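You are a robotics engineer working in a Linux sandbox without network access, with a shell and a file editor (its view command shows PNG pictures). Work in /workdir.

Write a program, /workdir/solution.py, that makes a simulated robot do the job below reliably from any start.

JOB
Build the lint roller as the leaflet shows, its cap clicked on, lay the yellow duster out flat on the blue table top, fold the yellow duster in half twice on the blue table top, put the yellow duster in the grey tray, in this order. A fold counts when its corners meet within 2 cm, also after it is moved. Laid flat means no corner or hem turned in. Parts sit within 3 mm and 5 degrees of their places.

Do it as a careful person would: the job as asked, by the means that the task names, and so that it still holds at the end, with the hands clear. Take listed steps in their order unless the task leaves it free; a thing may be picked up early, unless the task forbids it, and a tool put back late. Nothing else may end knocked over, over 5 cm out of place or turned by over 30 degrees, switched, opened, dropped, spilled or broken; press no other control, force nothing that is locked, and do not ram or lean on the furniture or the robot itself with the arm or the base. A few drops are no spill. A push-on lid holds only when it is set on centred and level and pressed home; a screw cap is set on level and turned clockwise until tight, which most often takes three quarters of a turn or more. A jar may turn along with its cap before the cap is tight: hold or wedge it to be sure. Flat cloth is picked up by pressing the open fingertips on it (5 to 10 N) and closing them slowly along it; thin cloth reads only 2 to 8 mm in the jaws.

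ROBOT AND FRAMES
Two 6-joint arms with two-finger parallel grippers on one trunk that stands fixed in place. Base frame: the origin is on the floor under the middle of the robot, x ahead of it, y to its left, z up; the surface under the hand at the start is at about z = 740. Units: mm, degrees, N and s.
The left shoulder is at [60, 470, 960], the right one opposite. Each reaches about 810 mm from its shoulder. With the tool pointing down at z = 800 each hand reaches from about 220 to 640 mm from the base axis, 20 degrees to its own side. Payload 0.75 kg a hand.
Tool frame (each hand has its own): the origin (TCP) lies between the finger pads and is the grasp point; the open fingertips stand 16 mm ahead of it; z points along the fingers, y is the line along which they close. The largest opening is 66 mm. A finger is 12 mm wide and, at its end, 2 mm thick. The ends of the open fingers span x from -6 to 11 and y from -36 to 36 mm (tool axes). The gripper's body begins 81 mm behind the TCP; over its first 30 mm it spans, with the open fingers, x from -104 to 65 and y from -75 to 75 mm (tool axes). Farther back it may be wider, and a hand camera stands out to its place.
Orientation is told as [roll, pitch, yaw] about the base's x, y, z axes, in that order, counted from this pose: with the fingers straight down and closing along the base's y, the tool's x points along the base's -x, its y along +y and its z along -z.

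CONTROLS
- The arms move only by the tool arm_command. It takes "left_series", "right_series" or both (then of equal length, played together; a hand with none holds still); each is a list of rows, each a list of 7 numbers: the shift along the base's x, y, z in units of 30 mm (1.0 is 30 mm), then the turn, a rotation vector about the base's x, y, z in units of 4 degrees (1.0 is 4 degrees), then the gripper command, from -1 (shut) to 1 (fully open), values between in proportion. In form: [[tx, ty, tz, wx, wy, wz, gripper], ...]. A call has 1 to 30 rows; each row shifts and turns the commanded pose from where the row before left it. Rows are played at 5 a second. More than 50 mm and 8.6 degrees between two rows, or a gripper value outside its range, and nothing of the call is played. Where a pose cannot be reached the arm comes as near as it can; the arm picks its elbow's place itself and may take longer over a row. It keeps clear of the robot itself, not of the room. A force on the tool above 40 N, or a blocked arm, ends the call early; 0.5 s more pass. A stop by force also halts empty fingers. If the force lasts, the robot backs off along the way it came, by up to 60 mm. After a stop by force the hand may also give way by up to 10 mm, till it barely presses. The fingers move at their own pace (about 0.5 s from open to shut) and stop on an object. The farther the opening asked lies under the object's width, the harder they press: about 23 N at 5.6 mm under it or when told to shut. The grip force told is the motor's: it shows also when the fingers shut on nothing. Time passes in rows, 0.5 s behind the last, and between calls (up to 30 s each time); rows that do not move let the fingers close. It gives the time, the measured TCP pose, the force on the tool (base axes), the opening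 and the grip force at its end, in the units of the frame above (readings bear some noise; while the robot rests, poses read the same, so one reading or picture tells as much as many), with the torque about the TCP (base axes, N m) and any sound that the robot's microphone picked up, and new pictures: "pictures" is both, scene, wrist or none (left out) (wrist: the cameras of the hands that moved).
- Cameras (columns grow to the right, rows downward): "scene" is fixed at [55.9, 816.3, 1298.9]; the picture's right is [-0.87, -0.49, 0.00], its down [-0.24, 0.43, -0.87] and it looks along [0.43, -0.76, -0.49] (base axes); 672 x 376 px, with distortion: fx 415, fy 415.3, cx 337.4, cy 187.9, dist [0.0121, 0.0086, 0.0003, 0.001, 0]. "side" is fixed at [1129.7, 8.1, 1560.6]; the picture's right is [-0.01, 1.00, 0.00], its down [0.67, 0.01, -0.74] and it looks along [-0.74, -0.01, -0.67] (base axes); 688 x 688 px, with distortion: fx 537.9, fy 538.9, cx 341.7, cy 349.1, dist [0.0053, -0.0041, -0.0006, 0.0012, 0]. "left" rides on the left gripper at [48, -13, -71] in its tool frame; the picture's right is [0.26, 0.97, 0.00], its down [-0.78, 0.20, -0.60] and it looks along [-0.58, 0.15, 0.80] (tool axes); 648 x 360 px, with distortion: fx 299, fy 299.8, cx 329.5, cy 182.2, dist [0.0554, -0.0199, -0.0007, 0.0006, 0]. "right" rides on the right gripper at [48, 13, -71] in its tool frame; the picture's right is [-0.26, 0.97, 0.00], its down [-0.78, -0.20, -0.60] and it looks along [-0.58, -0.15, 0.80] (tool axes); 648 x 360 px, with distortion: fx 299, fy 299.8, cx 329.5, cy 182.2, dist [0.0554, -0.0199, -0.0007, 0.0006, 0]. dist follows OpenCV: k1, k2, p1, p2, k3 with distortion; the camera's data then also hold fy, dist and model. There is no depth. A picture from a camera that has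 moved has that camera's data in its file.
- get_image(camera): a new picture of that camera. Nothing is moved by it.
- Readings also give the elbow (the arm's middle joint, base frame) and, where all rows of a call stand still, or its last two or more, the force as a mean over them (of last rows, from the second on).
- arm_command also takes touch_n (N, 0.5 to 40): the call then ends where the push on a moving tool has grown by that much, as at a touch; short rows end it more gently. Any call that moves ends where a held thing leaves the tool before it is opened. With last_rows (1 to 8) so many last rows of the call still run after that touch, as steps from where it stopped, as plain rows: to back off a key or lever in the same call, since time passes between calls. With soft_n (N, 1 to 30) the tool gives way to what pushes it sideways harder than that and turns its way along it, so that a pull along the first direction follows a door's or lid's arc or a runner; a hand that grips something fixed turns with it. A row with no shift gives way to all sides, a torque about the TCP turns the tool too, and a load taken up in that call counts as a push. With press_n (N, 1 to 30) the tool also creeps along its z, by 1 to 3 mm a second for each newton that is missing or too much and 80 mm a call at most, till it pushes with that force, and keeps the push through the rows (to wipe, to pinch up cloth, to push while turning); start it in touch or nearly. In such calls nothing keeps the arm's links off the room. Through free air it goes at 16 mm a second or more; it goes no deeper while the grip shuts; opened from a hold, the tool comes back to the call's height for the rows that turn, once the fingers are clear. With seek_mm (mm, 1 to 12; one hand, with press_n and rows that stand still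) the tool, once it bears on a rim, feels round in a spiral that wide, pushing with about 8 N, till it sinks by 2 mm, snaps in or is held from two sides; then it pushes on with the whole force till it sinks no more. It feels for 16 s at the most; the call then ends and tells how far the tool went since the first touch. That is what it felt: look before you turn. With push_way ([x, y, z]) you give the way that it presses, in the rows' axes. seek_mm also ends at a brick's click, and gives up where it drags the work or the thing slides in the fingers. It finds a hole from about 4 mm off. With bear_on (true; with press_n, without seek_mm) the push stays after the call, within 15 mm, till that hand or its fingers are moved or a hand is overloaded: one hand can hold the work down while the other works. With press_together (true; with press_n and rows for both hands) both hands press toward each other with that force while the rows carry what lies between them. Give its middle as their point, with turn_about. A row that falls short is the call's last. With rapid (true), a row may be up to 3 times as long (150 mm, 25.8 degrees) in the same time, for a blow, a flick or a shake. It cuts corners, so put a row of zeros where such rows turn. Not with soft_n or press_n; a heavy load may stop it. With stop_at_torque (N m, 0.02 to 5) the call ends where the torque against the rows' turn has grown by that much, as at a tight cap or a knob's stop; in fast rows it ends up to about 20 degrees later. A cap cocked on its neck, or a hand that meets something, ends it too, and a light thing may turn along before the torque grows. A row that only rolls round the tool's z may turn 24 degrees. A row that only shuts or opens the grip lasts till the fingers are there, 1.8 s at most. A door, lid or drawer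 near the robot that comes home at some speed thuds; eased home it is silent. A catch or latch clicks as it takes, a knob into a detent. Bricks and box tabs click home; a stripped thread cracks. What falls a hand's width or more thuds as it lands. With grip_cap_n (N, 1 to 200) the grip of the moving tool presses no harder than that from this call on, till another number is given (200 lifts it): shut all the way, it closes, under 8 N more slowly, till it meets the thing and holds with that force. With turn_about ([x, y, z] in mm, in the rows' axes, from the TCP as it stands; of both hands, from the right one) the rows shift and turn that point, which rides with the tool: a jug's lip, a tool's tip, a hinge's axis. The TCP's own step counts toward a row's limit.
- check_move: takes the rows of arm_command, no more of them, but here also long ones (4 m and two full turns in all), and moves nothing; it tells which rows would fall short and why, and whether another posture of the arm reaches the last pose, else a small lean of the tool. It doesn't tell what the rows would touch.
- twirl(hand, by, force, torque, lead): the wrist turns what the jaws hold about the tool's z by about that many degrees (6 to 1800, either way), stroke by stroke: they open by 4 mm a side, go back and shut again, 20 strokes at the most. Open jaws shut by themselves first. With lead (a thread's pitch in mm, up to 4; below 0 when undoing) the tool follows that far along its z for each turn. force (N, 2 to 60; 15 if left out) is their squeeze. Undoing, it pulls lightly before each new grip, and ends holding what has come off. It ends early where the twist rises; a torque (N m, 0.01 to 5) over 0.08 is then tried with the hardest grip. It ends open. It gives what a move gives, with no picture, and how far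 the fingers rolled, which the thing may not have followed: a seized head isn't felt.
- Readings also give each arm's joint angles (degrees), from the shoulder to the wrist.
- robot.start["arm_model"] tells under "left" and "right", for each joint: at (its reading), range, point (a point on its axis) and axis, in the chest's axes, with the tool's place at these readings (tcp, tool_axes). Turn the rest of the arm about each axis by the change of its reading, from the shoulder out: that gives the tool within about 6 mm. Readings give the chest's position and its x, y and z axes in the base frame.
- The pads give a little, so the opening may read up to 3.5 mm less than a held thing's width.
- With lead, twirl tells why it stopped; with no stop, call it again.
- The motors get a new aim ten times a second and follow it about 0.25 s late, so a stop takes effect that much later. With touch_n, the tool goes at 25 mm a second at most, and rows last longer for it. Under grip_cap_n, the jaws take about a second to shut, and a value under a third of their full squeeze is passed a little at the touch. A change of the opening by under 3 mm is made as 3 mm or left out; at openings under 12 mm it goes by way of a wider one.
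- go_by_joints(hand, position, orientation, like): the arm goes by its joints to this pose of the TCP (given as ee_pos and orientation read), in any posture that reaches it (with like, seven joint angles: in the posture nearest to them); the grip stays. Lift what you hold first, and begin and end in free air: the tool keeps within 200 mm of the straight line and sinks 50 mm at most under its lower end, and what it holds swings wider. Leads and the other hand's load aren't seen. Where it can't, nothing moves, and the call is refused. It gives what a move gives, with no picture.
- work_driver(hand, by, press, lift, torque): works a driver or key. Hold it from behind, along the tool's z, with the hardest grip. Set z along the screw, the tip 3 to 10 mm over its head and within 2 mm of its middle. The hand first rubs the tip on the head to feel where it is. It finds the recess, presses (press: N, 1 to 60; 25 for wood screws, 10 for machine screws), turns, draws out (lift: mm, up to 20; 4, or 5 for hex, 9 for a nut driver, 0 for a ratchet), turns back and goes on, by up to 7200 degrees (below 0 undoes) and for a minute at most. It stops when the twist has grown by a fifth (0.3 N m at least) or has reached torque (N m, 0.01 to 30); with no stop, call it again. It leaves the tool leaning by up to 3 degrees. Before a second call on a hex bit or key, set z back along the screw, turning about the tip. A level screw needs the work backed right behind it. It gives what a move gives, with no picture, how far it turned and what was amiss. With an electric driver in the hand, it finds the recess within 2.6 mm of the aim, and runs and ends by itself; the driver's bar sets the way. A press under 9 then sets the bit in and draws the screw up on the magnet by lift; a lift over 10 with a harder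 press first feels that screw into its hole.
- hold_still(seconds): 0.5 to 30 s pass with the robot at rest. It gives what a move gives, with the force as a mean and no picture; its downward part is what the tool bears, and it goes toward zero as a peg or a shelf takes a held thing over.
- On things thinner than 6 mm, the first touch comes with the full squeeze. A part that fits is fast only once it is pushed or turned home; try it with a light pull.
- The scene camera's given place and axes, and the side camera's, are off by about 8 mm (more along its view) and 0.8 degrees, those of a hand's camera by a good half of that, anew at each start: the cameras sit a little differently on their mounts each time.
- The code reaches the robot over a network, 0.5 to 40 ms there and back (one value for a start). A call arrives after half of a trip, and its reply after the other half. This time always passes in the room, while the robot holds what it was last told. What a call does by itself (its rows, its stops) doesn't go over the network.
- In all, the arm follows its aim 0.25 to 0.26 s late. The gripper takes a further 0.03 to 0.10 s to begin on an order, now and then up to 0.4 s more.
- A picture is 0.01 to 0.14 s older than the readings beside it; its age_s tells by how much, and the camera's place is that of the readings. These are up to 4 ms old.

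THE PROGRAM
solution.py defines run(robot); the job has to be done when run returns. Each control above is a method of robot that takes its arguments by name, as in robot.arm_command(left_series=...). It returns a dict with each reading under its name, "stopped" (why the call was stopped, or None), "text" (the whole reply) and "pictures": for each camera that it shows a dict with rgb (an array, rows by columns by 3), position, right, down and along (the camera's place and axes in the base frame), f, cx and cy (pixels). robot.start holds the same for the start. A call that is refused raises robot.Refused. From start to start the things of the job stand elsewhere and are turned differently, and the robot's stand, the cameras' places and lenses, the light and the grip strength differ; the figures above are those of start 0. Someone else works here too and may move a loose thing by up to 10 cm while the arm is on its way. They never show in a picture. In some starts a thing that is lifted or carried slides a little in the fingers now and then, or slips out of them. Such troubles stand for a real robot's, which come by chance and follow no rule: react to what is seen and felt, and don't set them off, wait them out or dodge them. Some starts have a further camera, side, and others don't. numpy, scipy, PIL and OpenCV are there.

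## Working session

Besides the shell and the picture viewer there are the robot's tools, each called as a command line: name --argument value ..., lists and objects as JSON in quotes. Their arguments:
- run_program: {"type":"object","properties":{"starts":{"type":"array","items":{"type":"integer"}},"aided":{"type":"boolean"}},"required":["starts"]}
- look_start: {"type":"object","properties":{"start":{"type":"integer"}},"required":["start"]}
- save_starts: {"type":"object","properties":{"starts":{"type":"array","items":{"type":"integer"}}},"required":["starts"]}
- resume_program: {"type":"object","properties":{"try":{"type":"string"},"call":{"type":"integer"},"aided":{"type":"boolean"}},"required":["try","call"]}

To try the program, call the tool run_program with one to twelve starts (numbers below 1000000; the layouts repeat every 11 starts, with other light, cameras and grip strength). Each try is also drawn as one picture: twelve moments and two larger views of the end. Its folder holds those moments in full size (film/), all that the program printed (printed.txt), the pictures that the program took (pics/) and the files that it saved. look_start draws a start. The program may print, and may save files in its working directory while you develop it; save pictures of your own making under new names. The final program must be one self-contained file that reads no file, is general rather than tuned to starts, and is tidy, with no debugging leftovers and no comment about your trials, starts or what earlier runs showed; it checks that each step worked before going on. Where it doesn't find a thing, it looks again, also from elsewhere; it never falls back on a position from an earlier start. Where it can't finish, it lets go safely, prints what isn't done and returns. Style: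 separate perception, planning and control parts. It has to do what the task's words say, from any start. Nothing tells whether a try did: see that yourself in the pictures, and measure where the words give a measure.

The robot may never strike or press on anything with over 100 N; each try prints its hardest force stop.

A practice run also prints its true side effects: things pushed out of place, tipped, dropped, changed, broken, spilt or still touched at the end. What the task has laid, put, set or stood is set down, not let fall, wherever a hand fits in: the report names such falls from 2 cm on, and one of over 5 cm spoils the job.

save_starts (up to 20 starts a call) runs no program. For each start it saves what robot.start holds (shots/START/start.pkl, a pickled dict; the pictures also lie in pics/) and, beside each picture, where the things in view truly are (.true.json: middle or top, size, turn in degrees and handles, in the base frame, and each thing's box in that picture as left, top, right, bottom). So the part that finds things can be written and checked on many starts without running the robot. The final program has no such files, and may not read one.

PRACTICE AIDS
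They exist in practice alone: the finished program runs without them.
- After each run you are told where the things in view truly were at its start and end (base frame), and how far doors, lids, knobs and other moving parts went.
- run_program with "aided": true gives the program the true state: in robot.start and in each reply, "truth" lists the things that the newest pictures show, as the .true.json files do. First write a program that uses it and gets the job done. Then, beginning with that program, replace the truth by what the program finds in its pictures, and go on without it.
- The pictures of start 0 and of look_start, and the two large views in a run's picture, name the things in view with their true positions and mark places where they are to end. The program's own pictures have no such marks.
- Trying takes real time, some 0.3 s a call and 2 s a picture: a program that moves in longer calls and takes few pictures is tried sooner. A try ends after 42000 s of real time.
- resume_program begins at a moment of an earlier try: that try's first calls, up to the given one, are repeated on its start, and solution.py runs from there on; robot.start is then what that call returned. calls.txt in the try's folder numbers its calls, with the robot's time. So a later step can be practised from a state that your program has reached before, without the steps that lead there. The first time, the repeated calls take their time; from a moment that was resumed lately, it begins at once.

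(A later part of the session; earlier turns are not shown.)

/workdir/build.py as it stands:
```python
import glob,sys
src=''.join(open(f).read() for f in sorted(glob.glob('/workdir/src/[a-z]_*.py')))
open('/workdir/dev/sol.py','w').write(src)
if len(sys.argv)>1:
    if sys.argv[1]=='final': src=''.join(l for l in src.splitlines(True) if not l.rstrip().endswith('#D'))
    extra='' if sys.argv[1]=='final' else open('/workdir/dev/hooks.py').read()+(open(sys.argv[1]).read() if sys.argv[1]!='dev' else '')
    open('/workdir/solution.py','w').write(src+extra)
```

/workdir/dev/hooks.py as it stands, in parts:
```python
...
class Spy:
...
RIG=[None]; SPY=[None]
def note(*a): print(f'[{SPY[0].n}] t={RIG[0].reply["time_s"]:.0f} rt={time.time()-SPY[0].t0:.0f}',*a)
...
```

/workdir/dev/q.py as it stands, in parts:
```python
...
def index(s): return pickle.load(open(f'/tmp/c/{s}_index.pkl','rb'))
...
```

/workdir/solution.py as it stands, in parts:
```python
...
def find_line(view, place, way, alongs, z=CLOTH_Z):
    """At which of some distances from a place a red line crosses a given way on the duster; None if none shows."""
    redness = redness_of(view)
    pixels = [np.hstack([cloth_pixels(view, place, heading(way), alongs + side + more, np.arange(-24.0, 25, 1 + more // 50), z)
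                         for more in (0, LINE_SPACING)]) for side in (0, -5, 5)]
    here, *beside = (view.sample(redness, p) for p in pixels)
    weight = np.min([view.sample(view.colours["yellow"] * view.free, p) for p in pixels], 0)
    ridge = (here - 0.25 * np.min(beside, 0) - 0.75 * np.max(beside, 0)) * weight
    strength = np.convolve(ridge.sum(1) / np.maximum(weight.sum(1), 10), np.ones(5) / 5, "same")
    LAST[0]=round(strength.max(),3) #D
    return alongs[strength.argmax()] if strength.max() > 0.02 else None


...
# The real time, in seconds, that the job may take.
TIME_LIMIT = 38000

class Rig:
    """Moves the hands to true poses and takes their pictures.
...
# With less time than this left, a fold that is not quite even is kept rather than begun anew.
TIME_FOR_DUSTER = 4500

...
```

```bash
cd /workdir; cat dev/hooks.py dev/cl.py; cat src/i_duster.py | grep -v "#D$"
```

```text
# ---------------- development hooks (never in the final file) ----------------
import sys, pickle, time, traceback, os
np.set_printoptions(suppress=True, linewidth=200, precision=1)
NAMES={'lint roller handle':'stand','bearing ring':'ring','roller drum':'drum','fresh lint roll':'roll','roller end cap':'cap','roller cover':'cover','yellow duster':'duster','grey tray':'tray','leaflet':'leaflet'}
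class Spy:
    def __init__(s, robot):
        s.r=robot; s.start=robot.start; s.Refused=robot.Refused; s.log=[]; s.truth={}; s.n=0; s.t0=time.time(); s.keep('start',{},robot.start)
    def keep(s,name,kw,r):
        d={k:v for k,v in r.items() if k!='text'}; d['call']=name; d['n']=s.n; d['kw']=kw
        f=sys._getframe(2); tags=[]
        while f and f.f_code.co_name!='run': tags.append(f.f_code.co_name); f=f.f_back
        d['tag']='/'.join(tags[::-1])
        if RIG[0] is not None: d['arms']={h:(a.offsets.copy(),tuple(a.mount)) for h,a in RIG[0].arms.items()}
        if d.get('pictures'): d['pictures']={c:{**p,'rgb':cv2.imencode('.jpg',np.asarray(p['rgb']),[1,95,cv2.IMWRITE_JPEG_SAMPLING_FACTOR,cv2.IMWRITE_JPEG_SAMPLING_FACTOR_444])[1]} for c,p in d['pictures'].items()}
        s.log.append(d)
        for t in r.get('truth',[]):
            if t['name'] in NAMES: s.truth[NAMES[t['name']]]=t
        if r.get('stopped') or r.get('heard'): print(f'  [{s.n}] {d["tag"]} stop:',r.get('stopped'),'| sound:',r.get('heard'))
    def __getattr__(s,name):
        def call(**kw):
            r=getattr(s.r,name)(**kw); s.n+=1; s.keep(name,kw,r); return r
        return call
RIG=[None]; SPY=[None]
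def note(*a): print(f'[{SPY[0].n}] t={RIG[0].reply["time_s"]:.0f} rt={time.time()-SPY[0].t0:.0f}',*a)
def plain(x):
    if isinstance(x,Body): return ('B',x.name,tuple(x.pose))
    if isinstance(x,Pose): return ('P',tuple(x))
    return x
def unplain(x):
    if isinstance(x,tuple) and isinstance(x[0],str): return Body(x[1],Pose(*x[2])) if x[0]=='B' else Pose(*x[1])
    return x
def checkpoint(rig,name):
    st=dict(n=SPY[0].n,arms={h:(a.offsets,tuple(a.mount)) for h,a in rig.arms.items()},openings=dict(rig.openings),held={h:plain(b) for h,b in rig.held.items()},
            bodies={n:plain(b) for n,b in rig.scene.bodies.items()},leaflet=plain(rig.scene.leaflet),tray=plain(rig.scene.tray),front=rig.scene.front)
    pickle.dump(st,open(f'ck_{name}.pkl','wb')); note('checkpoint',name)
def restore(rig,path):
    st=pickle.load(open(path,'rb'))
    for h,(o,m) in st['arms'].items(): rig.arms[h].offsets=o; rig.arms[h].mount=Pose(*m)
    rig.openings=st['openings']; rig.held={h:unplain(b) for h,b in st['held'].items()}
    rig.scene.bodies={n:unplain(b) for n,b in st['bodies'].items()}; rig.scene.leaflet=unplain(st['leaflet']); rig.scene.tray=unplain(st['tray'])
    SPY[0].n=st['n']; rig.scene.front=st.get('front') or rig.scene.bodies['stand'].pose.p[0]-280
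def run(robot):
    sys.stdout=open('out.txt','w',buffering=1)
    spy=SPY[0]=Spy(robot); rig=RIG[0]=Rig(spy)
    try: main(rig,spy)
    except Exception: traceback.print_exc(file=sys.stdout)
    pickle.dump(spy.log,open('log.pkl','wb'))


def duster(rig,cam='side',tag=''):
    rig.robot.get_image(camera='side' if 'side' in rig.robot.start['pictures'] else 'scene'); t=SPY[0].truth.get('duster')
    if t is None: note(tag); return np.zeros((4,3))
    note(tag,[[int(x) for x in c] for c in t['own_corners']],'open',t['lies_open'],'top',t['top_z'],{k:v for k,v in t.items() if k not in('name','centre','corners','top_z','own_corners','lies_open')} or '')
    return np.array(t['own_corners'])
def START(): return int(os.getcwd().split('start')[-1])
def show(sil,tag,marks=(),corners=True):
    im=np.zeros((*sil.mask.shape,3),np.float32); w=np.zeros(sil.mask.shape,np.float32)
    for v in sil.views:
        px=v.project(sil.grid); ray=unit(sil.grid-v.camera.p); k=v.sample(v.free.astype(np.float32),px)*ray[...,2]**2
        better=k>w; im[better]=v.sample(v.smooth,px)[better]; w=np.maximum(w,k)
    s=2 if sil.pitch>=1 else 1
    im=cv2.resize((255*(im/255)**0.8).astype(np.uint8),None,fx=s,fy=s,interpolation=cv2.INTER_CUBIC); f=lambda p:tuple(int(round(u)) for u in ((np.asarray(p)[:2]-sil.low)/sil.pitch+.5)[::-1]*s)
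    for p,k in zip(sil.rim[::3],sil.sure[::3]): im[f(p)[::-1][0]%im.shape[0],f(p)[::-1][1]%im.shape[1]]=(0,0,255) if k else (255,0,255)
    for p in marks: cv2.circle(im,f(p),3,(255,0,0),-1)
    if corners and 'duster' in SPY[0].truth:
        for p in SPY[0].truth['duster']['own_corners']: cv2.circle(im,f(p),5,(0,255,0),1)
    if sil.pitch>1.5 and sil.area>0:
        c=f(sil.centre()); im=cv2.getRectSubPix(im,(520,520),c)
    cv2.imwrite(f'sil_{SPY[0].n:03d}_{tag}.png',im[::-1,::-1,::-1])
def RUN(): return int(os.getcwd().split('/')[-1].split('_')[0])
def own(rig):
    rig.robot.get_image(camera='side'); return np.array(SPY[0].truth['duster']['own_corners'])[:,:2]
LIMIT=4300
def budget():
    if time.time()-SPY[0].t0>LIMIT: raise Failure('dev time limit')
def gaps(rig,tag):
    c=duster(rig,tag=tag); note('GAPS',np.sort(norm(c[:,None,:2]-c[None,:,:2])[np.triu_indices(4,1)]).round(),'rel',(c-c.mean(0)).round().astype(int).tolist()); return c
def closeup(rig,tag):
    c=gaps(rig,tag); mid=np.array(SPY[0].truth['duster']['centre'][:2]) if 'duster' in SPY[0].truth else None
    if c[0,0]>0:
        for g in [c] if tag!='=FOLD1' else [c[np.argsort(c[:,1])[k:k+2]] for k in (2,0)]:
            p=g[g[:,2].argmin(),:2]; gaze(rig,'right',[p+40*unit(mid-p)-20*toward(15)],230,15)
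        note('closeup')
def layers(rig,tag,inward,along,off=0):
    rig.robot.get_image(camera='side' if 'side' in rig.robot.start['pictures'] else 'scene'); t=SPY[0].truth.get('duster'); tips=rig.tips('right')
    c=np.array(t['own_corners']) if t else np.zeros((4,3)); d=c-tips
    note('=L',tag,'w',rig.width('right'),tips,np.c_[-d[:,:2]@inward+off,-d[:,:2]@along,d[:,2]].round().astype(int).tolist())


# ======================================================================================
# The job: handling the duster
# ======================================================================================

PRESS = {"press_n": 8, "push_way": [0.0, 0.0, -1.0]}
FIRM_PRESS = {**PRESS, "press_n": 14}
# While they press, the fingertips creep away from the shoulder by about this much for each newton.
CREEP = 0.55
# Once they slide, they creep by this share of that again.
SLIDING_CREEP = 0.7


def stop(x, y, z, azimuth=0.0, lean=0.0):
    return Pose(np.array([x, y, z], float), tool_axes(azimuth, lean))


def gaze(rig, hand, targets, distance, azimuth):
    """Views of those points of the table that the hand can look at."""
    views = []
    for target in targets:
        pose = plan_gaze(rig.scene, rig.arms[hand], target, distance, azimuth)
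        if pose is not None:
            rig.travel(hand, pose, opening=OPEN)
            views.append(rig.look(hand))
            views[-1].mask(rig.scene.blocks())
    return views


def look_over(rig, hand, targets, azimuth, z=CLOTH_Z):
    """The duster's silhouette, from views of the targets or else of the whole table."""
    if rig.time_left() < 0:
        raise Failure("the time is up")
    views = gaze(rig, hand, targets, 400, azimuth)
    cloth = Silhouette(views, *CLOTH_AREA, 2.0, z)
    if cloth.area < 3000:
        views += gaze(rig, hand, [(x, -SIDES[hand] * y) for y in (0, 350) for x in (260, 400, 540)], 400, azimuth)
        cloth = Silhouette(views, *CLOTH_AREA, 2.0, z)
    if cloth.area < 3000:
        raise Setback("the duster isn't in sight")
    return cloth


def holds_cloth(rig, hand):
    return rig.openings[hand] == SHUT and rig.width(hand) > 0.5


def check_hold(rig, hands=HANDS):
    if not all(holds_cloth(rig, hand) for hand in hands):
        raise Setback("the duster has slipped out of the fingers")


def line_between(rig):
    return line_through({hand: rig.tips(hand) for hand in HANDS})


def creep(rig, hand, press):
    """How far a press on the table drives a hand's fingertips away from its shoulder."""
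    return at_height(CREEP * press["press_n"] * toward(rig.arms[hand].outward(rig.tips(hand))), 0)


def touch_down(rig, poses, rise=8):
    """Bring the fingertips from just above down on the cloth; from the given rise on, they feel their way."""
    poses = {hand: pose.shifted(rise * UP - creep(rig, hand, PRESS) / 2) for hand, pose in poses.items()}
    for more in (16, 4):
        rig.move_all({hand: pose.shifted(more * UP) for hand, pose in poses.items()}, 8, rest=0)
    for hand, pose in poses.items():
        rig.settle(hand, pose, 1.5, 3)
    rig.grip(poses, None, 8 + rise // 4, grip_cap_n=200, **PRESS)


def rolled(pose, by):
    """A pose turned about the level line that runs between its fingertips."""
    return tips_at(pose.to_world(TIPS), rot(by * unit(np.cross(pose.R[:, 1], UP))) @ pose.R)


def level(rig, hand):
    """Press firmly, and roll the hand until both its fingertips bear."""
    rig.play({hand: [rig.pose(hand).shifted(creep(rig, hand, PRESS) - creep(rig, hand, FIRM_PRESS))]}, 4, **FIRM_PRESS)
    roll = 0.0
    for _ in range(8):
        torque = rig.torque(hand) @ unit(np.cross(rig.pose(hand).R[:, 1], UP))
        if abs(torque) < (0.16 if abs(roll) != 0.2 else 0.25):
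            break
        roll = np.sign(torque) * (max(abs(roll) / 2, 0.2) if roll * torque < 0 else abs(roll) or 0.8)
        rig.play({hand: [rolled(rig.pose(hand), roll)]}, 2, **FIRM_PRESS)


def gather(rig, paths, press=PRESS):
    """Close the pressing fingertips along the cloth while the hands follow their paths, and take the press off them."""
    paths = {hand: [pose.shifted(-min(k / 6, 1) * SLIDING_CREEP * creep(rig, hand, press)) for k, pose in enumerate(path, 1)]
             for hand, path in paths.items()}
    stopped = rig.play(paths, 0, SHUT, gradually=True, **press)
    rig.grip(paths, SHUT, 4 if stopped else 2)
    unload(rig, paths, press)


def unload(rig, hands, press):
    """Raise pressing fingertips just off the table, without letting them slide as the arms relax."""
    places = {hand: rig.tips(hand) for hand in hands}
    for _ in range(4):
        rig.move_all({hand: rig.pose(hand).shifted(at_height(places[hand] - rig.tips(hand), 6) + creep(rig, hand, press) / 4)
                      for hand in hands}, rest=0)


def pinch(rig, hand, pose):
    """Pinch up a pleat of cloth. Returns whether the fingers hold it."""
    rig.travel(hand, pose.shifted(45 * UP), opening=PINCH_OPENING)
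    touch_down(rig, {hand: pose})
    gather(rig, {hand: [rig.pose(hand)] * 12})
    return holds_cloth(rig, hand)


def take_tip(rig, hand, tip, way, azimuths=None, reach=60):
    """Look closely for a tip of the duster that points a given way, within some reach of a place, and pinch it."""
    arm = rig.arms[hand]
    outward = arm.outward(tip)
    for attempt in range(3):
        targets = [tip - 20 * way + ahead * toward(outward) for ahead in (-35, 35)]
        near = Silhouette(gaze(rig, hand, targets, 240, outward), tip - 120, tip + 120, 1.0)
        rim = near.rim[near.sure & (norm(near.rim - tip) < reach)]
        if not len(rim):
            break
        tip = rim[(rim @ way).argmax()]
        pose = plan_pinch(rig.scene, arm, near, tip - 10 * attempt * way,
                          outward + np.arange(-110, 111, 10) if azimuths is None else azimuths)
        if pose is None:
            break
        if pinch(rig, hand, pose):
            return
    raise Setback("a tip of the duster can't be pinched")


def see_corner(rig, hand, guess, ways, **options):
    """Where a hand's camera shows a corner of the duster whose sides run two given ways."""
    corner = find_corner(rig.look(hand, **options), guess, ways)
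    if corner is None:
        raise Setback("a corner of the duster doesn't show")
    return corner


def stance_at(rig, hand, edge, inward, layers, azimuth, lean=0):
    pose = plan_edge_grip(rig.scene, rig.arms[hand], edge, inward, layers, azimuth, lean)
    if pose is None:
        raise Setback("there is no room to take the duster's edge")
    return pose


def draw_ahead(rig, line, inward):
    """Slide an edge away from the robot's base until the hands can take it. Returns by how much."""
    shift = too_near_by(line) * inward
    if norm(shift) > 8:
        poses = {hand: stance_at(rig, hand, line.end(hand) + DRAW_DEPTH * inward, inward, 1, line.azimuth(hand), line.lean(hand))
                 for hand in HANDS}
        for hand in HANDS:
            rig.travel(hand, backed_off(poses[hand], 42), opening=PINCH_OPENING)
        touch_down(rig, poses)
        rig.move_all({hand: rig.pose(hand).shifted(at_height(shift + 10 * inward, 0)) for hand in HANDS}, 4, **PRESS)
        rig.move_all({hand: backed_off(rig.pose(hand), 50) for hand in HANDS}, 10)
        park(rig, ["left"])
    return shift


def take_corner(rig, hand, corner, line, inward, layers):
    """Take a corner of the edge that runs along a line, with a flap between the fingers.

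    Returns the flap's length, or None if that doesn't show, and the corner's distance to the side.
    Only an upright finger gets under all the layers.
    """
    ways = inward, -SIDES[hand] * toward(line.angle)

    def plan():
        return stance_at(rig, hand, corner + MARGINS[layers][hand] * ways[1], inward, layers, line.azimuth(hand))

    # The right hand comes first, and then leans away for both.
    axes = tool_axes(line.azimuth(hand), sum(map(line.lean, HANDS)) * (hand == "right"))
    # A thin grip has missed the lower layer.
    for least in (1.17 * layers, 1.17 * layers, 0.5):
        rig.travel(hand, backed_off(plan(), 42), opening=EDGE_OPENINGS[layers])
        corner = see_corner(rig, hand, corner, ways)
        touch_down(rig, {hand: plan()}, 10)
        level(rig, hand)
        corner = see_corner(rig, hand, corner, ways, **FIRM_PRESS)
        margin = (rig.tips(hand)[:2] - corner) @ ways[1]
        gather(rig, {hand: scooping(rig.pose(hand), inward, layers)}, FIRM_PRESS)
        rig.lead({hand: [Pose(at_height(rig.tips(hand)[:2] - 4 * inward, TABLE_Z + 7), axes)]}, 4)
        if rig.width(hand) > least:
            break
        sweep_off(rig, [hand], -inward, 26, 30)
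    check_hold(rig, [hand])
    red = find_line(rig.look(hand), rig.tips(hand)[:2], inward, np.arange(18, 54, 0.5), CLOTH_Z + 2 * layers)
    return None if red is None else LINE_SPACING - red, margin


def take_edge(rig, ends, layers):
    """Take the duster's near edge at both its ends. Returns the line that the hands hold, their flaps and their margins."""
    edge = line_through(ends)
    inward = toward(edge.angle - 90)
    shift = draw_ahead(rig, grip_line(ends, MARGINS[layers]), inward)
    line = grip_line(ends, MARGINS[layers]).shifted(shift)
    flaps, margins = {}, {}
    flaps["right"], margins["right"] = take_corner(rig, "right", ends["right"] + shift, line, inward, layers)
    # Raising a flap draws the edge's other end along.
    drawn = rig.tips("right")[:2] - line.end("right") - FLAPS[layers] * inward - 8 * toward(line.angle)
    flaps["left"], margins["left"] = take_corner(rig, "left", ends["left"] + shift + drawn, line, inward, layers)
    span = CLOTH_SIZE / layers - sum(margins.values()) - 4 * layers
    return Line(line_between(rig).centre, edge.angle, span), flaps, margins


def sweep_off(rig, hands, way, opening, length, floor=TABLE_Z):
    """Let go of the standing flaps, and sweep them down over a length along a way."""
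    starts = {hand: Pose(at_height(rig.tips(hand), floor + SWEEP_HEIGHT), rig.pose(hand).R) for hand in hands}
    rig.move_all({hand: rig.pose(hand).shifted(at_height(opening / 2 * way, 0)) for hand in hands}, 3,
                 rest=0, opening=opening, gradually=True)
    for ahead in opening / 2 + np.arange(10, length + 1, 10):
        rig.lead({hand: [starts[hand].shifted(at_height(ahead * way, 0))] for hand in hands}, 4, rest=0)
    rig.move_all({hand: rig.pose(hand).shifted(50 * UP) for hand in hands}, 10, rest=0)


def release(rig, hands, opening=PINCH_OPENING):
    """Open the fingers slowly and draw them off the cloth."""
    rig.grip(hands, opening, 1 + int(opening / 6.5), gradually=True)
    rig.move_all({hand: backed_off(rig.pose(hand), 80) for hand in hands}, 12)


def bring_to_height(rig, hands, height):
    rig.lead({hand: [Pose(at_height(rig.tips(hand), TABLE_Z + height), rig.pose(hand).R)] for hand in hands}, 15)


def iron(rig, ends, way):
    """Stroke the cloth flat along a way up to given stops: one fingertip of each hand holds it while the other slides on."""
    half = at_height(STROKE / 2 * way, 0)
    poses = {hand: tips_at(end.p - 2 * half, eased(rig.arms[hand], end.p - half, heeled(way, 3) @ end.R))
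             for hand, end in ends.items()}
    rig.move_all({hand: pose.shifted(45 * UP) for hand, pose in poses.items()}, rest=3, opening=SHUT)
    touch_down(rig, poses)
    rig.move_all({hand: rig.pose(hand).shifted(half) for hand in ends}, 2, rest=0, opening=STROKE, gradually=True, **PRESS)
    # The hand rocks forward, which presses the hem down.
    rig.move_all({hand: tips_at(rig.tips(hand), heeled(way, -6) @ rig.pose(hand).R) for hand in ends}, rest=3, **PRESS)
    unload(rig, ends, PRESS)
    bring_to_height(rig, ends, 60)


def slide(rig, stops):
    """Press on the duster with both fingertips of the right hand, and lead them through some stops."""
    pose = within_reach(rig.arms["right"], *stops[0])
    rig.travel("right", backed_off(pose, 50), opening=OPEN)
    touch_down(rig, {"right": pose}, 14)
    for rest_of_way in (stops[1:], stops[-1:]):
        rig.lead({"right": rest_of_way}, 5, rest=0, **PRESS)
    unload(rig, ["right"], PRESS)
    bring_to_height(rig, ["right"], 60)


def smooth_corner(rig, corner, outward):
    """Stroke out a turned-in corner of the open duster. One that is out of reach is drawn nearer meanwhile."""
    plan = plan_smoothing(rig.scene, rig.arms, corner, outward)
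    if plan is None:
        return
    by, hand, axes, way = plan
    stops = [stop(*corner - depth * outward, TABLE_Z, rig.arms["right"].outward(corner), lean)
             for depth, lean in ((170, 20), (170 + by, 10))]
    if by:
        slide(rig, stops)
    park(rig, [other for other in HANDS if other != hand])
    end = Pose(at_height(corner - (by + 8) * outward, TABLE_Z + 2), axes)
    rig.travel(hand, tips_at(end.p + at_height(-STROKE * way, 50), axes), opening=SHUT)
    iron(rig, {hand: end}, way)
    park(rig, ["left"])
    if by:
        slide(rig, stops[::-1])


def clear_hands(rig):
    """Set down what the hands still hold of the duster, and take them out of the way."""
    holding_hands = [hand for hand in HANDS if holds_cloth(rig, hand)]
    if holding_hands:
        bring_to_height(rig, holding_hands, 45)
        release(rig, holding_hands)
    park(rig, sorted(HANDS, key=lambda hand: -rig.tips(hand)[2]))


def tauten(rig, most):
    """Move the hands apart until the cloth pulls at them. Returns the span at which it is just straight."""
    pulls = []
    while line_between(rig).span < most:
        along = at_height(toward(line_between(rig).angle), 0)
        rig.play({hand: [rig.pose(hand).shifted(4 * side * along)] for hand, side in SIDES.items()}, 0)
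        check_hold(rig)
        pulls.append((rig.force("right") - rig.force("left")) @ along / 2)
        if len(pulls) > 2 and pulls[-1] > min(pulls[1:]) + 3 or len(pulls) > 60:
            break
    return line_between(rig).span - 6


# ======================================================================================
# The job: spreading the duster
# ======================================================================================

class Spreading:
    """Brings the duster from a heap to lie flat.

    The tail of a cloth that was hung up and then drawn out along the table is one of its corners,
    and the hem across from one that is held straight hangs free. So each grip leads to a better one.
    """

    # The hands' azimuths under each grip. The second one untwists the corner that the left hand holds.
    BY_TIPS = {"left": -25, "right": 25}
    BY_CORNERS = {"left": -135, "right": 25}
    BY_HEM = {"left": -90, "right": 90}

    def __init__(self, rig):
        self.rig = rig
        self.ground = plan_ground(rig.scene)
        self.near, self.middle = max(self.ground.near, EASY_NEAR) - 14, self.ground.middle
        self.azimuths = self.BY_TIPS

    def both(self, *places, tilt=0):
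        """Lead both hands through places: how far from the near side, at which height, how far apart."""
        def stop_for(hand, x, z, span):
            across, rise = span * toward(tilt)
            return stop(self.near + x, self.middle + SIDES[hand] * across / 2, TABLE_Z + z + (0.35 - SIDES[hand] / 2) * rise,
                        self.azimuths[hand], leans_apart(span)[0] if self.azimuths == self.BY_HEM else 0)

        places = np.vstack([places[:1]] + [np.linspace(a, b, 4)[1:] for a, b in zip(places, places[1:])])
        stops = {hand: [stop_for(hand, *place) for place in places] for hand in HANDS}
        stops["left"] = [given_room(self.rig.scene, self.rig.arms["left"], place, np.array([0, -1, 0]))
                         for place in stops["left"]]
        self.rig.lead(stops)
        check_hold(self.rig)

    def hang_up(self):
        """Lift the duster clear of the table and straighten it between the hands. Returns their span."""
        span = np.clip(line_between(self.rig).span - 15, 210, 290 if self.azimuths == self.BY_HEM else 230)
        bring_to_height(self.rig, HANDS, 140)
        self.both((150, 280, span), (150, 390, span))
        return tauten(self.rig, 375)

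    def look(self, *aheads):
        return look_over(self.rig, "right", [(self.near + ahead, self.middle - 20) for ahead in aheads], 15)

    def take_heap(self):
        """Take the duster by the right hand at the first of its tips that can be pinched."""
        for turn in (0, 60, -60, 130, -130):
            heap = self.look(70, 210, 350)
            way = toward(self.rig.arms["right"].outward(heap.centre()) + 180 + turn)
            tip, reach = heap.tip(way), 60
            if heap.area > CLOTH_SIZE ** 2 / 3.5:
                # Hung up by a corner, an open duster would roll up into a rope.
                tip, reach = max(heap.rim[np.abs(norm(heap.rim - tip) - 115) < 5], key=way.dot), 15
            try:
                return take_tip(self.rig, "right", tip, way, reach=reach)
            except Setback:
                continue
        raise Setback("the duster can't be picked up")

    def draw_out(self):
        """Draw the duster out to the right by the right hand, and give its tail to the left hand."""
        rig, x, y = self.rig, self.near + 110, max(self.middle, -90)
        # A thick pleat holds several layers, and less of the duster hangs from it.
        for length in (270, 160, 60) if rig.width("right") < 4.8 else (190, 110, 40):
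            bring_to_height(rig, ["right"], 210)
            rig.lead({"right": [stop(x, y, 1130, 50), stop(x, y + 90, 1240, 55)]}, 35, rest=4)
            rig.lead({"right": [stop(x, y + 150, 1205, 55), stop(x, y + 60, 1060, 50), stop(x, y - 0.4 * length, 920, 45),
                                stop(x, y - length, 830, 45)]})
            check_hold(rig, ["right"])
            strip = look_over(rig, "left", [(x, y + 160), (x, y + 20)], -80)
            hold = rig.tips("right")[:2]
            tail = strip.rim[(norm(strip.rim - hold) * (strip.rim[:, 1] > hold[1])).argmax()]
            try:
                return take_tip(rig, "left", tail, unit(tail - hold))
            except Setback:
                park(rig, ["left"])
        raise Setback("the duster's tail can't be pinched")

    def take_tail(self, span):
        """Draw the duster out toward the robot and give its tail to the right hand."""
        slack = np.clip(span - 60, 220, 280)
        self.both((350, 375, span), (320, 290, span), (195, 135, span), (90, 60, slack), (34, 18, slack))
        release(self.rig, ["right"])
        take_tip(self.rig, "right", self.look(170, 310).tip(toward(-10)), toward(-10))
        self.azimuths = self.BY_CORNERS

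    def lay_free_hem(self, span):
        """Lay the lower part of the duster out on the near side, and let go of it."""
        if self.azimuths == self.BY_CORNERS:
            # Tilted, the duster lets its turned-in sides fall open.
            self.both((150, 390, span - 8), tilt=32)
            self.rig.grip(HANDS, None, 3)
            self.both((150, 390, span))
        self.both((-5, 355, span), (10, 335, span), (110, 295, span), (190, 262, span), (290, 165, span),
                  (280, 100, 250), (260, 22, 250))
        release(self.rig, HANDS)
        park(self.rig, ["left"])

    def near_tips(self, cloth):
        tips = {hand: cloth.tip(toward(180 - 45 * side)) for hand, side in SIDES.items()}
        if not 240 < line_through(tips).span < 385 or cloth.area < CLOTH_SIZE ** 2 / 3:
            raise Setback("the duster's hem doesn't lie open")
        return tips

    def take_hem(self, tips):
        """Pinch the duster's two near corners."""
        line = line_through(tips)
        for hand in HANDS[::-1]:
            take_tip(self.rig, hand, tips[hand], toward(line.angle + 90 - 45 * SIDES[hand]), np.array([line.inward(hand)]))
        self.azimuths = self.BY_HEM

    def lay_flat(self, tips):
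        """Take the near hem by its very edge, lift the duster, and lay it out toward the robot."""
        rig = self.rig
        span = take_edge(rig, tips, 1)[0].span
        self.azimuths = self.BY_HEM
        bring_to_height(rig, HANDS, 140)
        nearer = max(EASY_NEAR - self.ground.near, 0)
        self.both((150, 280, span), (150, 400, span), *[(ahead - nearer, height, span) for ahead, height in (
            (375, 368), (385, 336), (377, 315), (335, 275), (215, 135), (120, 58), (65, 25))])
        # Near the robot's base, the hands lean away from it.
        rig.lead({hand: [Pose(np.array([self.ground.near + FLAPS[1], self.middle + side * span / 2, TABLE_Z + SWEEP_HEIGHT]),
                              rot([0, 0.65 * nearer, 0]) @ tool_axes(-90 * side, 0))] for hand, side in SIDES.items()}, 10)
        sweep_off(rig, HANDS, toward(180), 26, 30)
        rig.move_all({hand: rig.pose(hand).shifted([50, 0, 30]) for hand in HANDS}, rest=0)
        park(rig, ["left"])

    def is_flat(self, cloth):
        corners = cloth.corners()
        cuts, stray = rim_faults(cloth, corners)
        return np.abs(sides_of(corners) - CLOTH_SIZE - 3).max() < 13 and cuts.max() < 12 and stray < 9

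    def smooth(self):
        """Stroke out those corners of the laid duster that are turned in or curled. Returns its silhouette."""
        cloth = self.look(40, 175, 310)
        for _ in range(2):
            corners = cloth.corners()
            cuts, sides = rim_faults(cloth, corners)[0], sides_of(corners)
            # A side that lacks more than a curl's width ends at a hem that is tucked under, and no stroke mends that.
            lacks = CLOTH_SIZE - np.minimum(sides, np.roll(sides, 1))
            faulty = (cuts > 10) | (lacks > 8) & (lacks < 19) & (corners[:, 0] > cloth.centre()[0])
            if self.is_flat(cloth) or not faulty.any() or lacks.max() > 55 or cuts.max() > 45:
                break
            for corner in corners[faulty]:
                smooth_corner(self.rig, corner, unit(corner - corners.mean(0)))
            cloth = self.look(40, 175, 310)
            if lacks.max() > 25:
                break
        return cloth

    def run(self):
        """Returns the middle of the flat duster. What the hands hold of it already, they keep."""
        if all(holds_cloth(self.rig, hand) for hand in HANDS):
            self.azimuths = self.BY_HEM
        else:
            if not holds_cloth(self.rig, "right"):
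                self.take_heap()
            self.draw_out()
            self.take_tail(self.hang_up())
        patience = 4
        while patience > 0:
            span, patience = self.hang_up(), patience - 1
            if span > 355:
                self.take_tail(span)
                continue
            self.lay_free_hem(span)
            tips = self.near_tips(self.look(80, 210))
            if abs(line_through(tips).span - CLOTH_SIZE) < 13:
                patience += 0.7
                self.lay_flat(tips)
                cloth = self.smooth()
                if self.is_flat(cloth):
                    return cloth.centre()
                tips = self.near_tips(cloth)
            self.take_hem(tips)
        raise Setback("the duster doesn't come to lie flat")
```

```bash
cd /workdir; python3 build.py final; python3 dev/names.py; cp solution.py final_38000_b.py
cat > dev/mklog.py <<'E'
import glob,re
out=''
for f in sorted(glob.glob('/workdir/src/[a-z]_*.py')):
    for l in open(f):
        if l.rstrip().endswith('#D'):
            keep=('i_duster' in f or 'j_folding' in f or 'LAST=np' in l or 'LAST[0]=' in l) and not re.search(r'rig\.look\(|get_image|show\(',l)
            if not keep: continue
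        out+=l
out=out.replace('TIME_LIMIT = 38000','TIME_LIMIT = 8100').replace('TIME_FOR_DUSTER = 4500','TIME_FOR_DUSTER = 1500')
hooks=open('/workdir/dev/hooks.py').read()
hooks=hooks[:hooks.index('def run(robot)')]
out+='\njob=run\n'+hooks+'''
def duster(rig,cam=None,tag=''): note(tag); return np.zeros((4,3))
def gaps(rig,tag): note(tag)
made=Rig.__init__
def making(self,robot): made(self,robot); RIG[0]=self
Rig.__init__=making
def run(robot):
    old=sys.stdout; sys.stdout=open('out.txt','w',buffering=1)
    spy=SPY[0]=Spy(robot)
    try: job(spy); note('RETURNED')
    finally:
        pickle.dump(spy.log,open('log.pkl','wb')); sys.stdout=old
        print(''.join(l for l in open('out.txt') if l.startswith(('Spreading','Giving'))))
'''
open('/workdir/solution.py','w').write(out)
E
python3 dev/mklog.py; python3 -c "
import importlib.util,sys
s=importlib.util.spec_from_file_location('s','/workdir/solution.py'); m=importlib.util.module_from_spec(s); s.loader.exec_module(m); print(m.TIME_LIMIT,m.TIME_FOR_DUSTER)"; grep -n "#D$" solution.py | cut -c1-330; python3 dev/names.py; nproc
```

```text
8100 1500
510:LAST=np.zeros(7) #D
882:    LAST[0]=round(strength.max(),3) #D
1458:                LAST[0]=max(best[0],-999) #D
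2021:        if pose is None: note('no gaze',hand,target) #D
2049:        note('LOST',[rig.width(h) for h in hands]) #D
2081:    log=[] #D
2084:        log.append(f'{np.degrees(np.arcsin(rig.pose(hand).R[2,1])):.1f}:{torque*100:.0f}') #D
2089:    note('level',hand,' '.join(log)) #D
2098:    note('  gathered',[rig.width(h) for h in paths],[rig.tips(h) for h in paths]) #D
2114:    a=rig.pose(hand); f=rig.force(hand)[2] #D
2116:    note('pinch',hand,pose.to_world(TIPS)[:2],'az',round(wrap(heading(pose.R[:,1])-90)),'lean',round(lean_of(pose)),a.p-pose.p,'F',f,'w',rig.width(hand)) #D
2137:    note('take_tip failed',hand) #D
2144:    note('  corner',hand,guess,corner) #D
2169:        duster(rig,tag='drawn ahead') #D
2194:        o0=(np.array(ways) @ (rig.tips(hand)[:2] + EDGE_OPENINGS[layers] / 2 * inward - corner)).round(1); t0=rig.tips(hand) #D
2196:        t1=rig.tips(hand) #D
2203:    tips=rig.tips(hand)[:2]; c=duster(rig,tag=f'shut {rig.tips(hand)}'); note('  =FLAP',hand,o0,'seen',red and round(LINE_SPACING-red),LAST[0],'w',rig.width(hand),'h',round(rig.tips(hand)[2]-740),'moved',(np.array(ways)@(t1-t0)[:2]).round(),'rel',[np.r_[np.array(ways)@(p[:2]-tips),p[2]-rig.tips(hand)[2]].round().tolist() fo
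2252:    note(f'  ironed {[(rig.tips(h)+at_height(31*way,0),e.p) for h,e in ends.items()]}') #D
2255:    gaps(rig,'=IRON') #D
2272:    note('=SMOOTH',corner,plan and (plan[0],plan[1],round(heading(plan[3])))) #D
2308:    note('  pulls',round(line_between(rig).span),np.array(pulls[-12:])) #D
2353:        span=tauten(self.rig, 375); duster(self.rig,tag=f'taut {span:.0f}'); return span #D
2381:            duster(rig,tag='hang') #D
2384:            duster(rig,tag=f'drawn {length}') #D
2399:        duster(self.rig,tag='toward') #D
2413:        duster(self.rig,tag='away') #D
2419:        note('area',round(cloth.area/350**2,2),' hem',*tips.values(),round(line_through(tips).span)) #D
2443:        duster(rig,tag='laid') #D
2451:        duster(self.rig,tag=f'FLAT? sides {sides_of(corners)} cut {cuts} stray {stray:.1f} area {cloth.area/350**2:.3f}') #D
2523:    gaps(rig,f'RECT {size} sides {sides_of(cloth.corners())}') #D
2536:    note('=CHECK',layers,round(1000*max(faults)),'juts',top.juts,'whole',round(top.whole,2),top.corner); gaps(rig,'check') #D
2564:    note('  far corner',*ends.values(),'->',*seen.values()) #D
2579:    duster(rig,tag=f'landed {rig.tips("left")} {rig.tips("right")} {goal.end("left")} {goal.end("right")}') #D
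2606:            note('  =LOOP',hand,loop,LAST[0],'flap',round(flaps[hand],1),'moved',round(moved,1),'miss',round(lengths[hand]-(ends[hand]-rig.tips(hand)[:2])@way,1)) #D
2629:    checkpoint(rig,f'upright{layers}'); note(line,flaps,margins,ends,height); duster(rig,tag='upright') #D
2633:    gaps(rig,'=SWEPT') #D
2650:    note('turn to',centre,round(LAST[0])) #D
2656:    duster(rig,tag='turned') #D
2697:    note('INTRAY',(cloth.corners()-rig.scene.tray.p[:2]).round().tolist()) #D
2707:    note('=TOP',top.corner-rig.scene.tray.p[:2],'juts',top.juts,'whole',top.whole) #D
2715:        note('=TOP',top.corner-rig.scene.tray.p[:2],'juts',top.juts,'whole',top.whole) #D
2732:    gaps(rig,'in') #D
2747:    checkpoint(rig,'survey') #D
2755:            checkpoint(rig,'flat'); note(centre) #D
2758:            checkpoint(rig,'fold1'); note(centre) #D
2760:            checkpoint(rig,'turned'); note(centre) #D
2762:            checkpoint(rig,'fold2'); note(centre) #D
2
```

```bash
cd /workdir; sed -n 2203p solution.py; tail -22 solution.py
```

```text
    tips=rig.tips(hand)[:2]; c=duster(rig,tag=f'shut {rig.tips(hand)}'); note('  =FLAP',hand,o0,'seen',red and round(LINE_SPACING-red),LAST[0],'w',rig.width(hand),'h',round(rig.tips(hand)[2]-740),'moved',(np.array(ways)@(t1-t0)[:2]).round(),'rel',[np.r_[np.array(ways)@(p[:2]-tips),p[2]-rig.tips(hand)[2]].round().tolist() for p in c if norm(p[:2]-tips)<70]) #D
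    st=dict(n=SPY[0].n,arms={h:(a.offsets,tuple(a.mount)) for h,a in rig.arms.items()},openings=dict(rig.openings),held={h:plain(b) for h,b in rig.held.items()},
            bodies={n:plain(b) for n,b in rig.scene.bodies.items()},leaflet=plain(rig.scene.leaflet),tray=plain(rig.scene.tray),front=rig.scene.front)
    pickle.dump(st,open(f'ck_{name}.pkl','wb')); note('checkpoint',name)
def restore(rig,path):
    st=pickle.load(open(path,'rb'))
    for h,(o,m) in st['arms'].items(): rig.arms[h].offsets=o; rig.arms[h].mount=Pose(*m)
    rig.openings=st['openings']; rig.held={h:unplain(b) for h,b in st['held'].items()}
    rig.scene.bodies={n:unplain(b) for n,b in st['bodies'].items()}; rig.scene.leaflet=unplain(st['leaflet']); rig.scene.tray=unplain(st['tray'])
    SPY[0].n=st['n']; rig.scene.front=st.get('front') or rig.scene.bodies['stand'].pose.p[0]-280

def duster(rig,cam=None,tag=''): note(tag); return np.zeros((4,3))
def gaps(rig,tag): note(tag)
made=Rig.__init__
def making(self,robot): made(self,robot); RIG[0]=self
Rig.__init__=making
def run(robot):
    old=sys.stdout; sys.stdout=open('out.txt','w',buffering=1)
    spy=SPY[0]=Spy(robot)
    try: job(spy); note('RETURNED')
    finally:
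        pickle.dump(spy.log,open('log.pkl','wb')); sys.stdout=old
        print(''.join(l for l in open('out.txt') if l.startswith(('Spreading','Giving'))))
```

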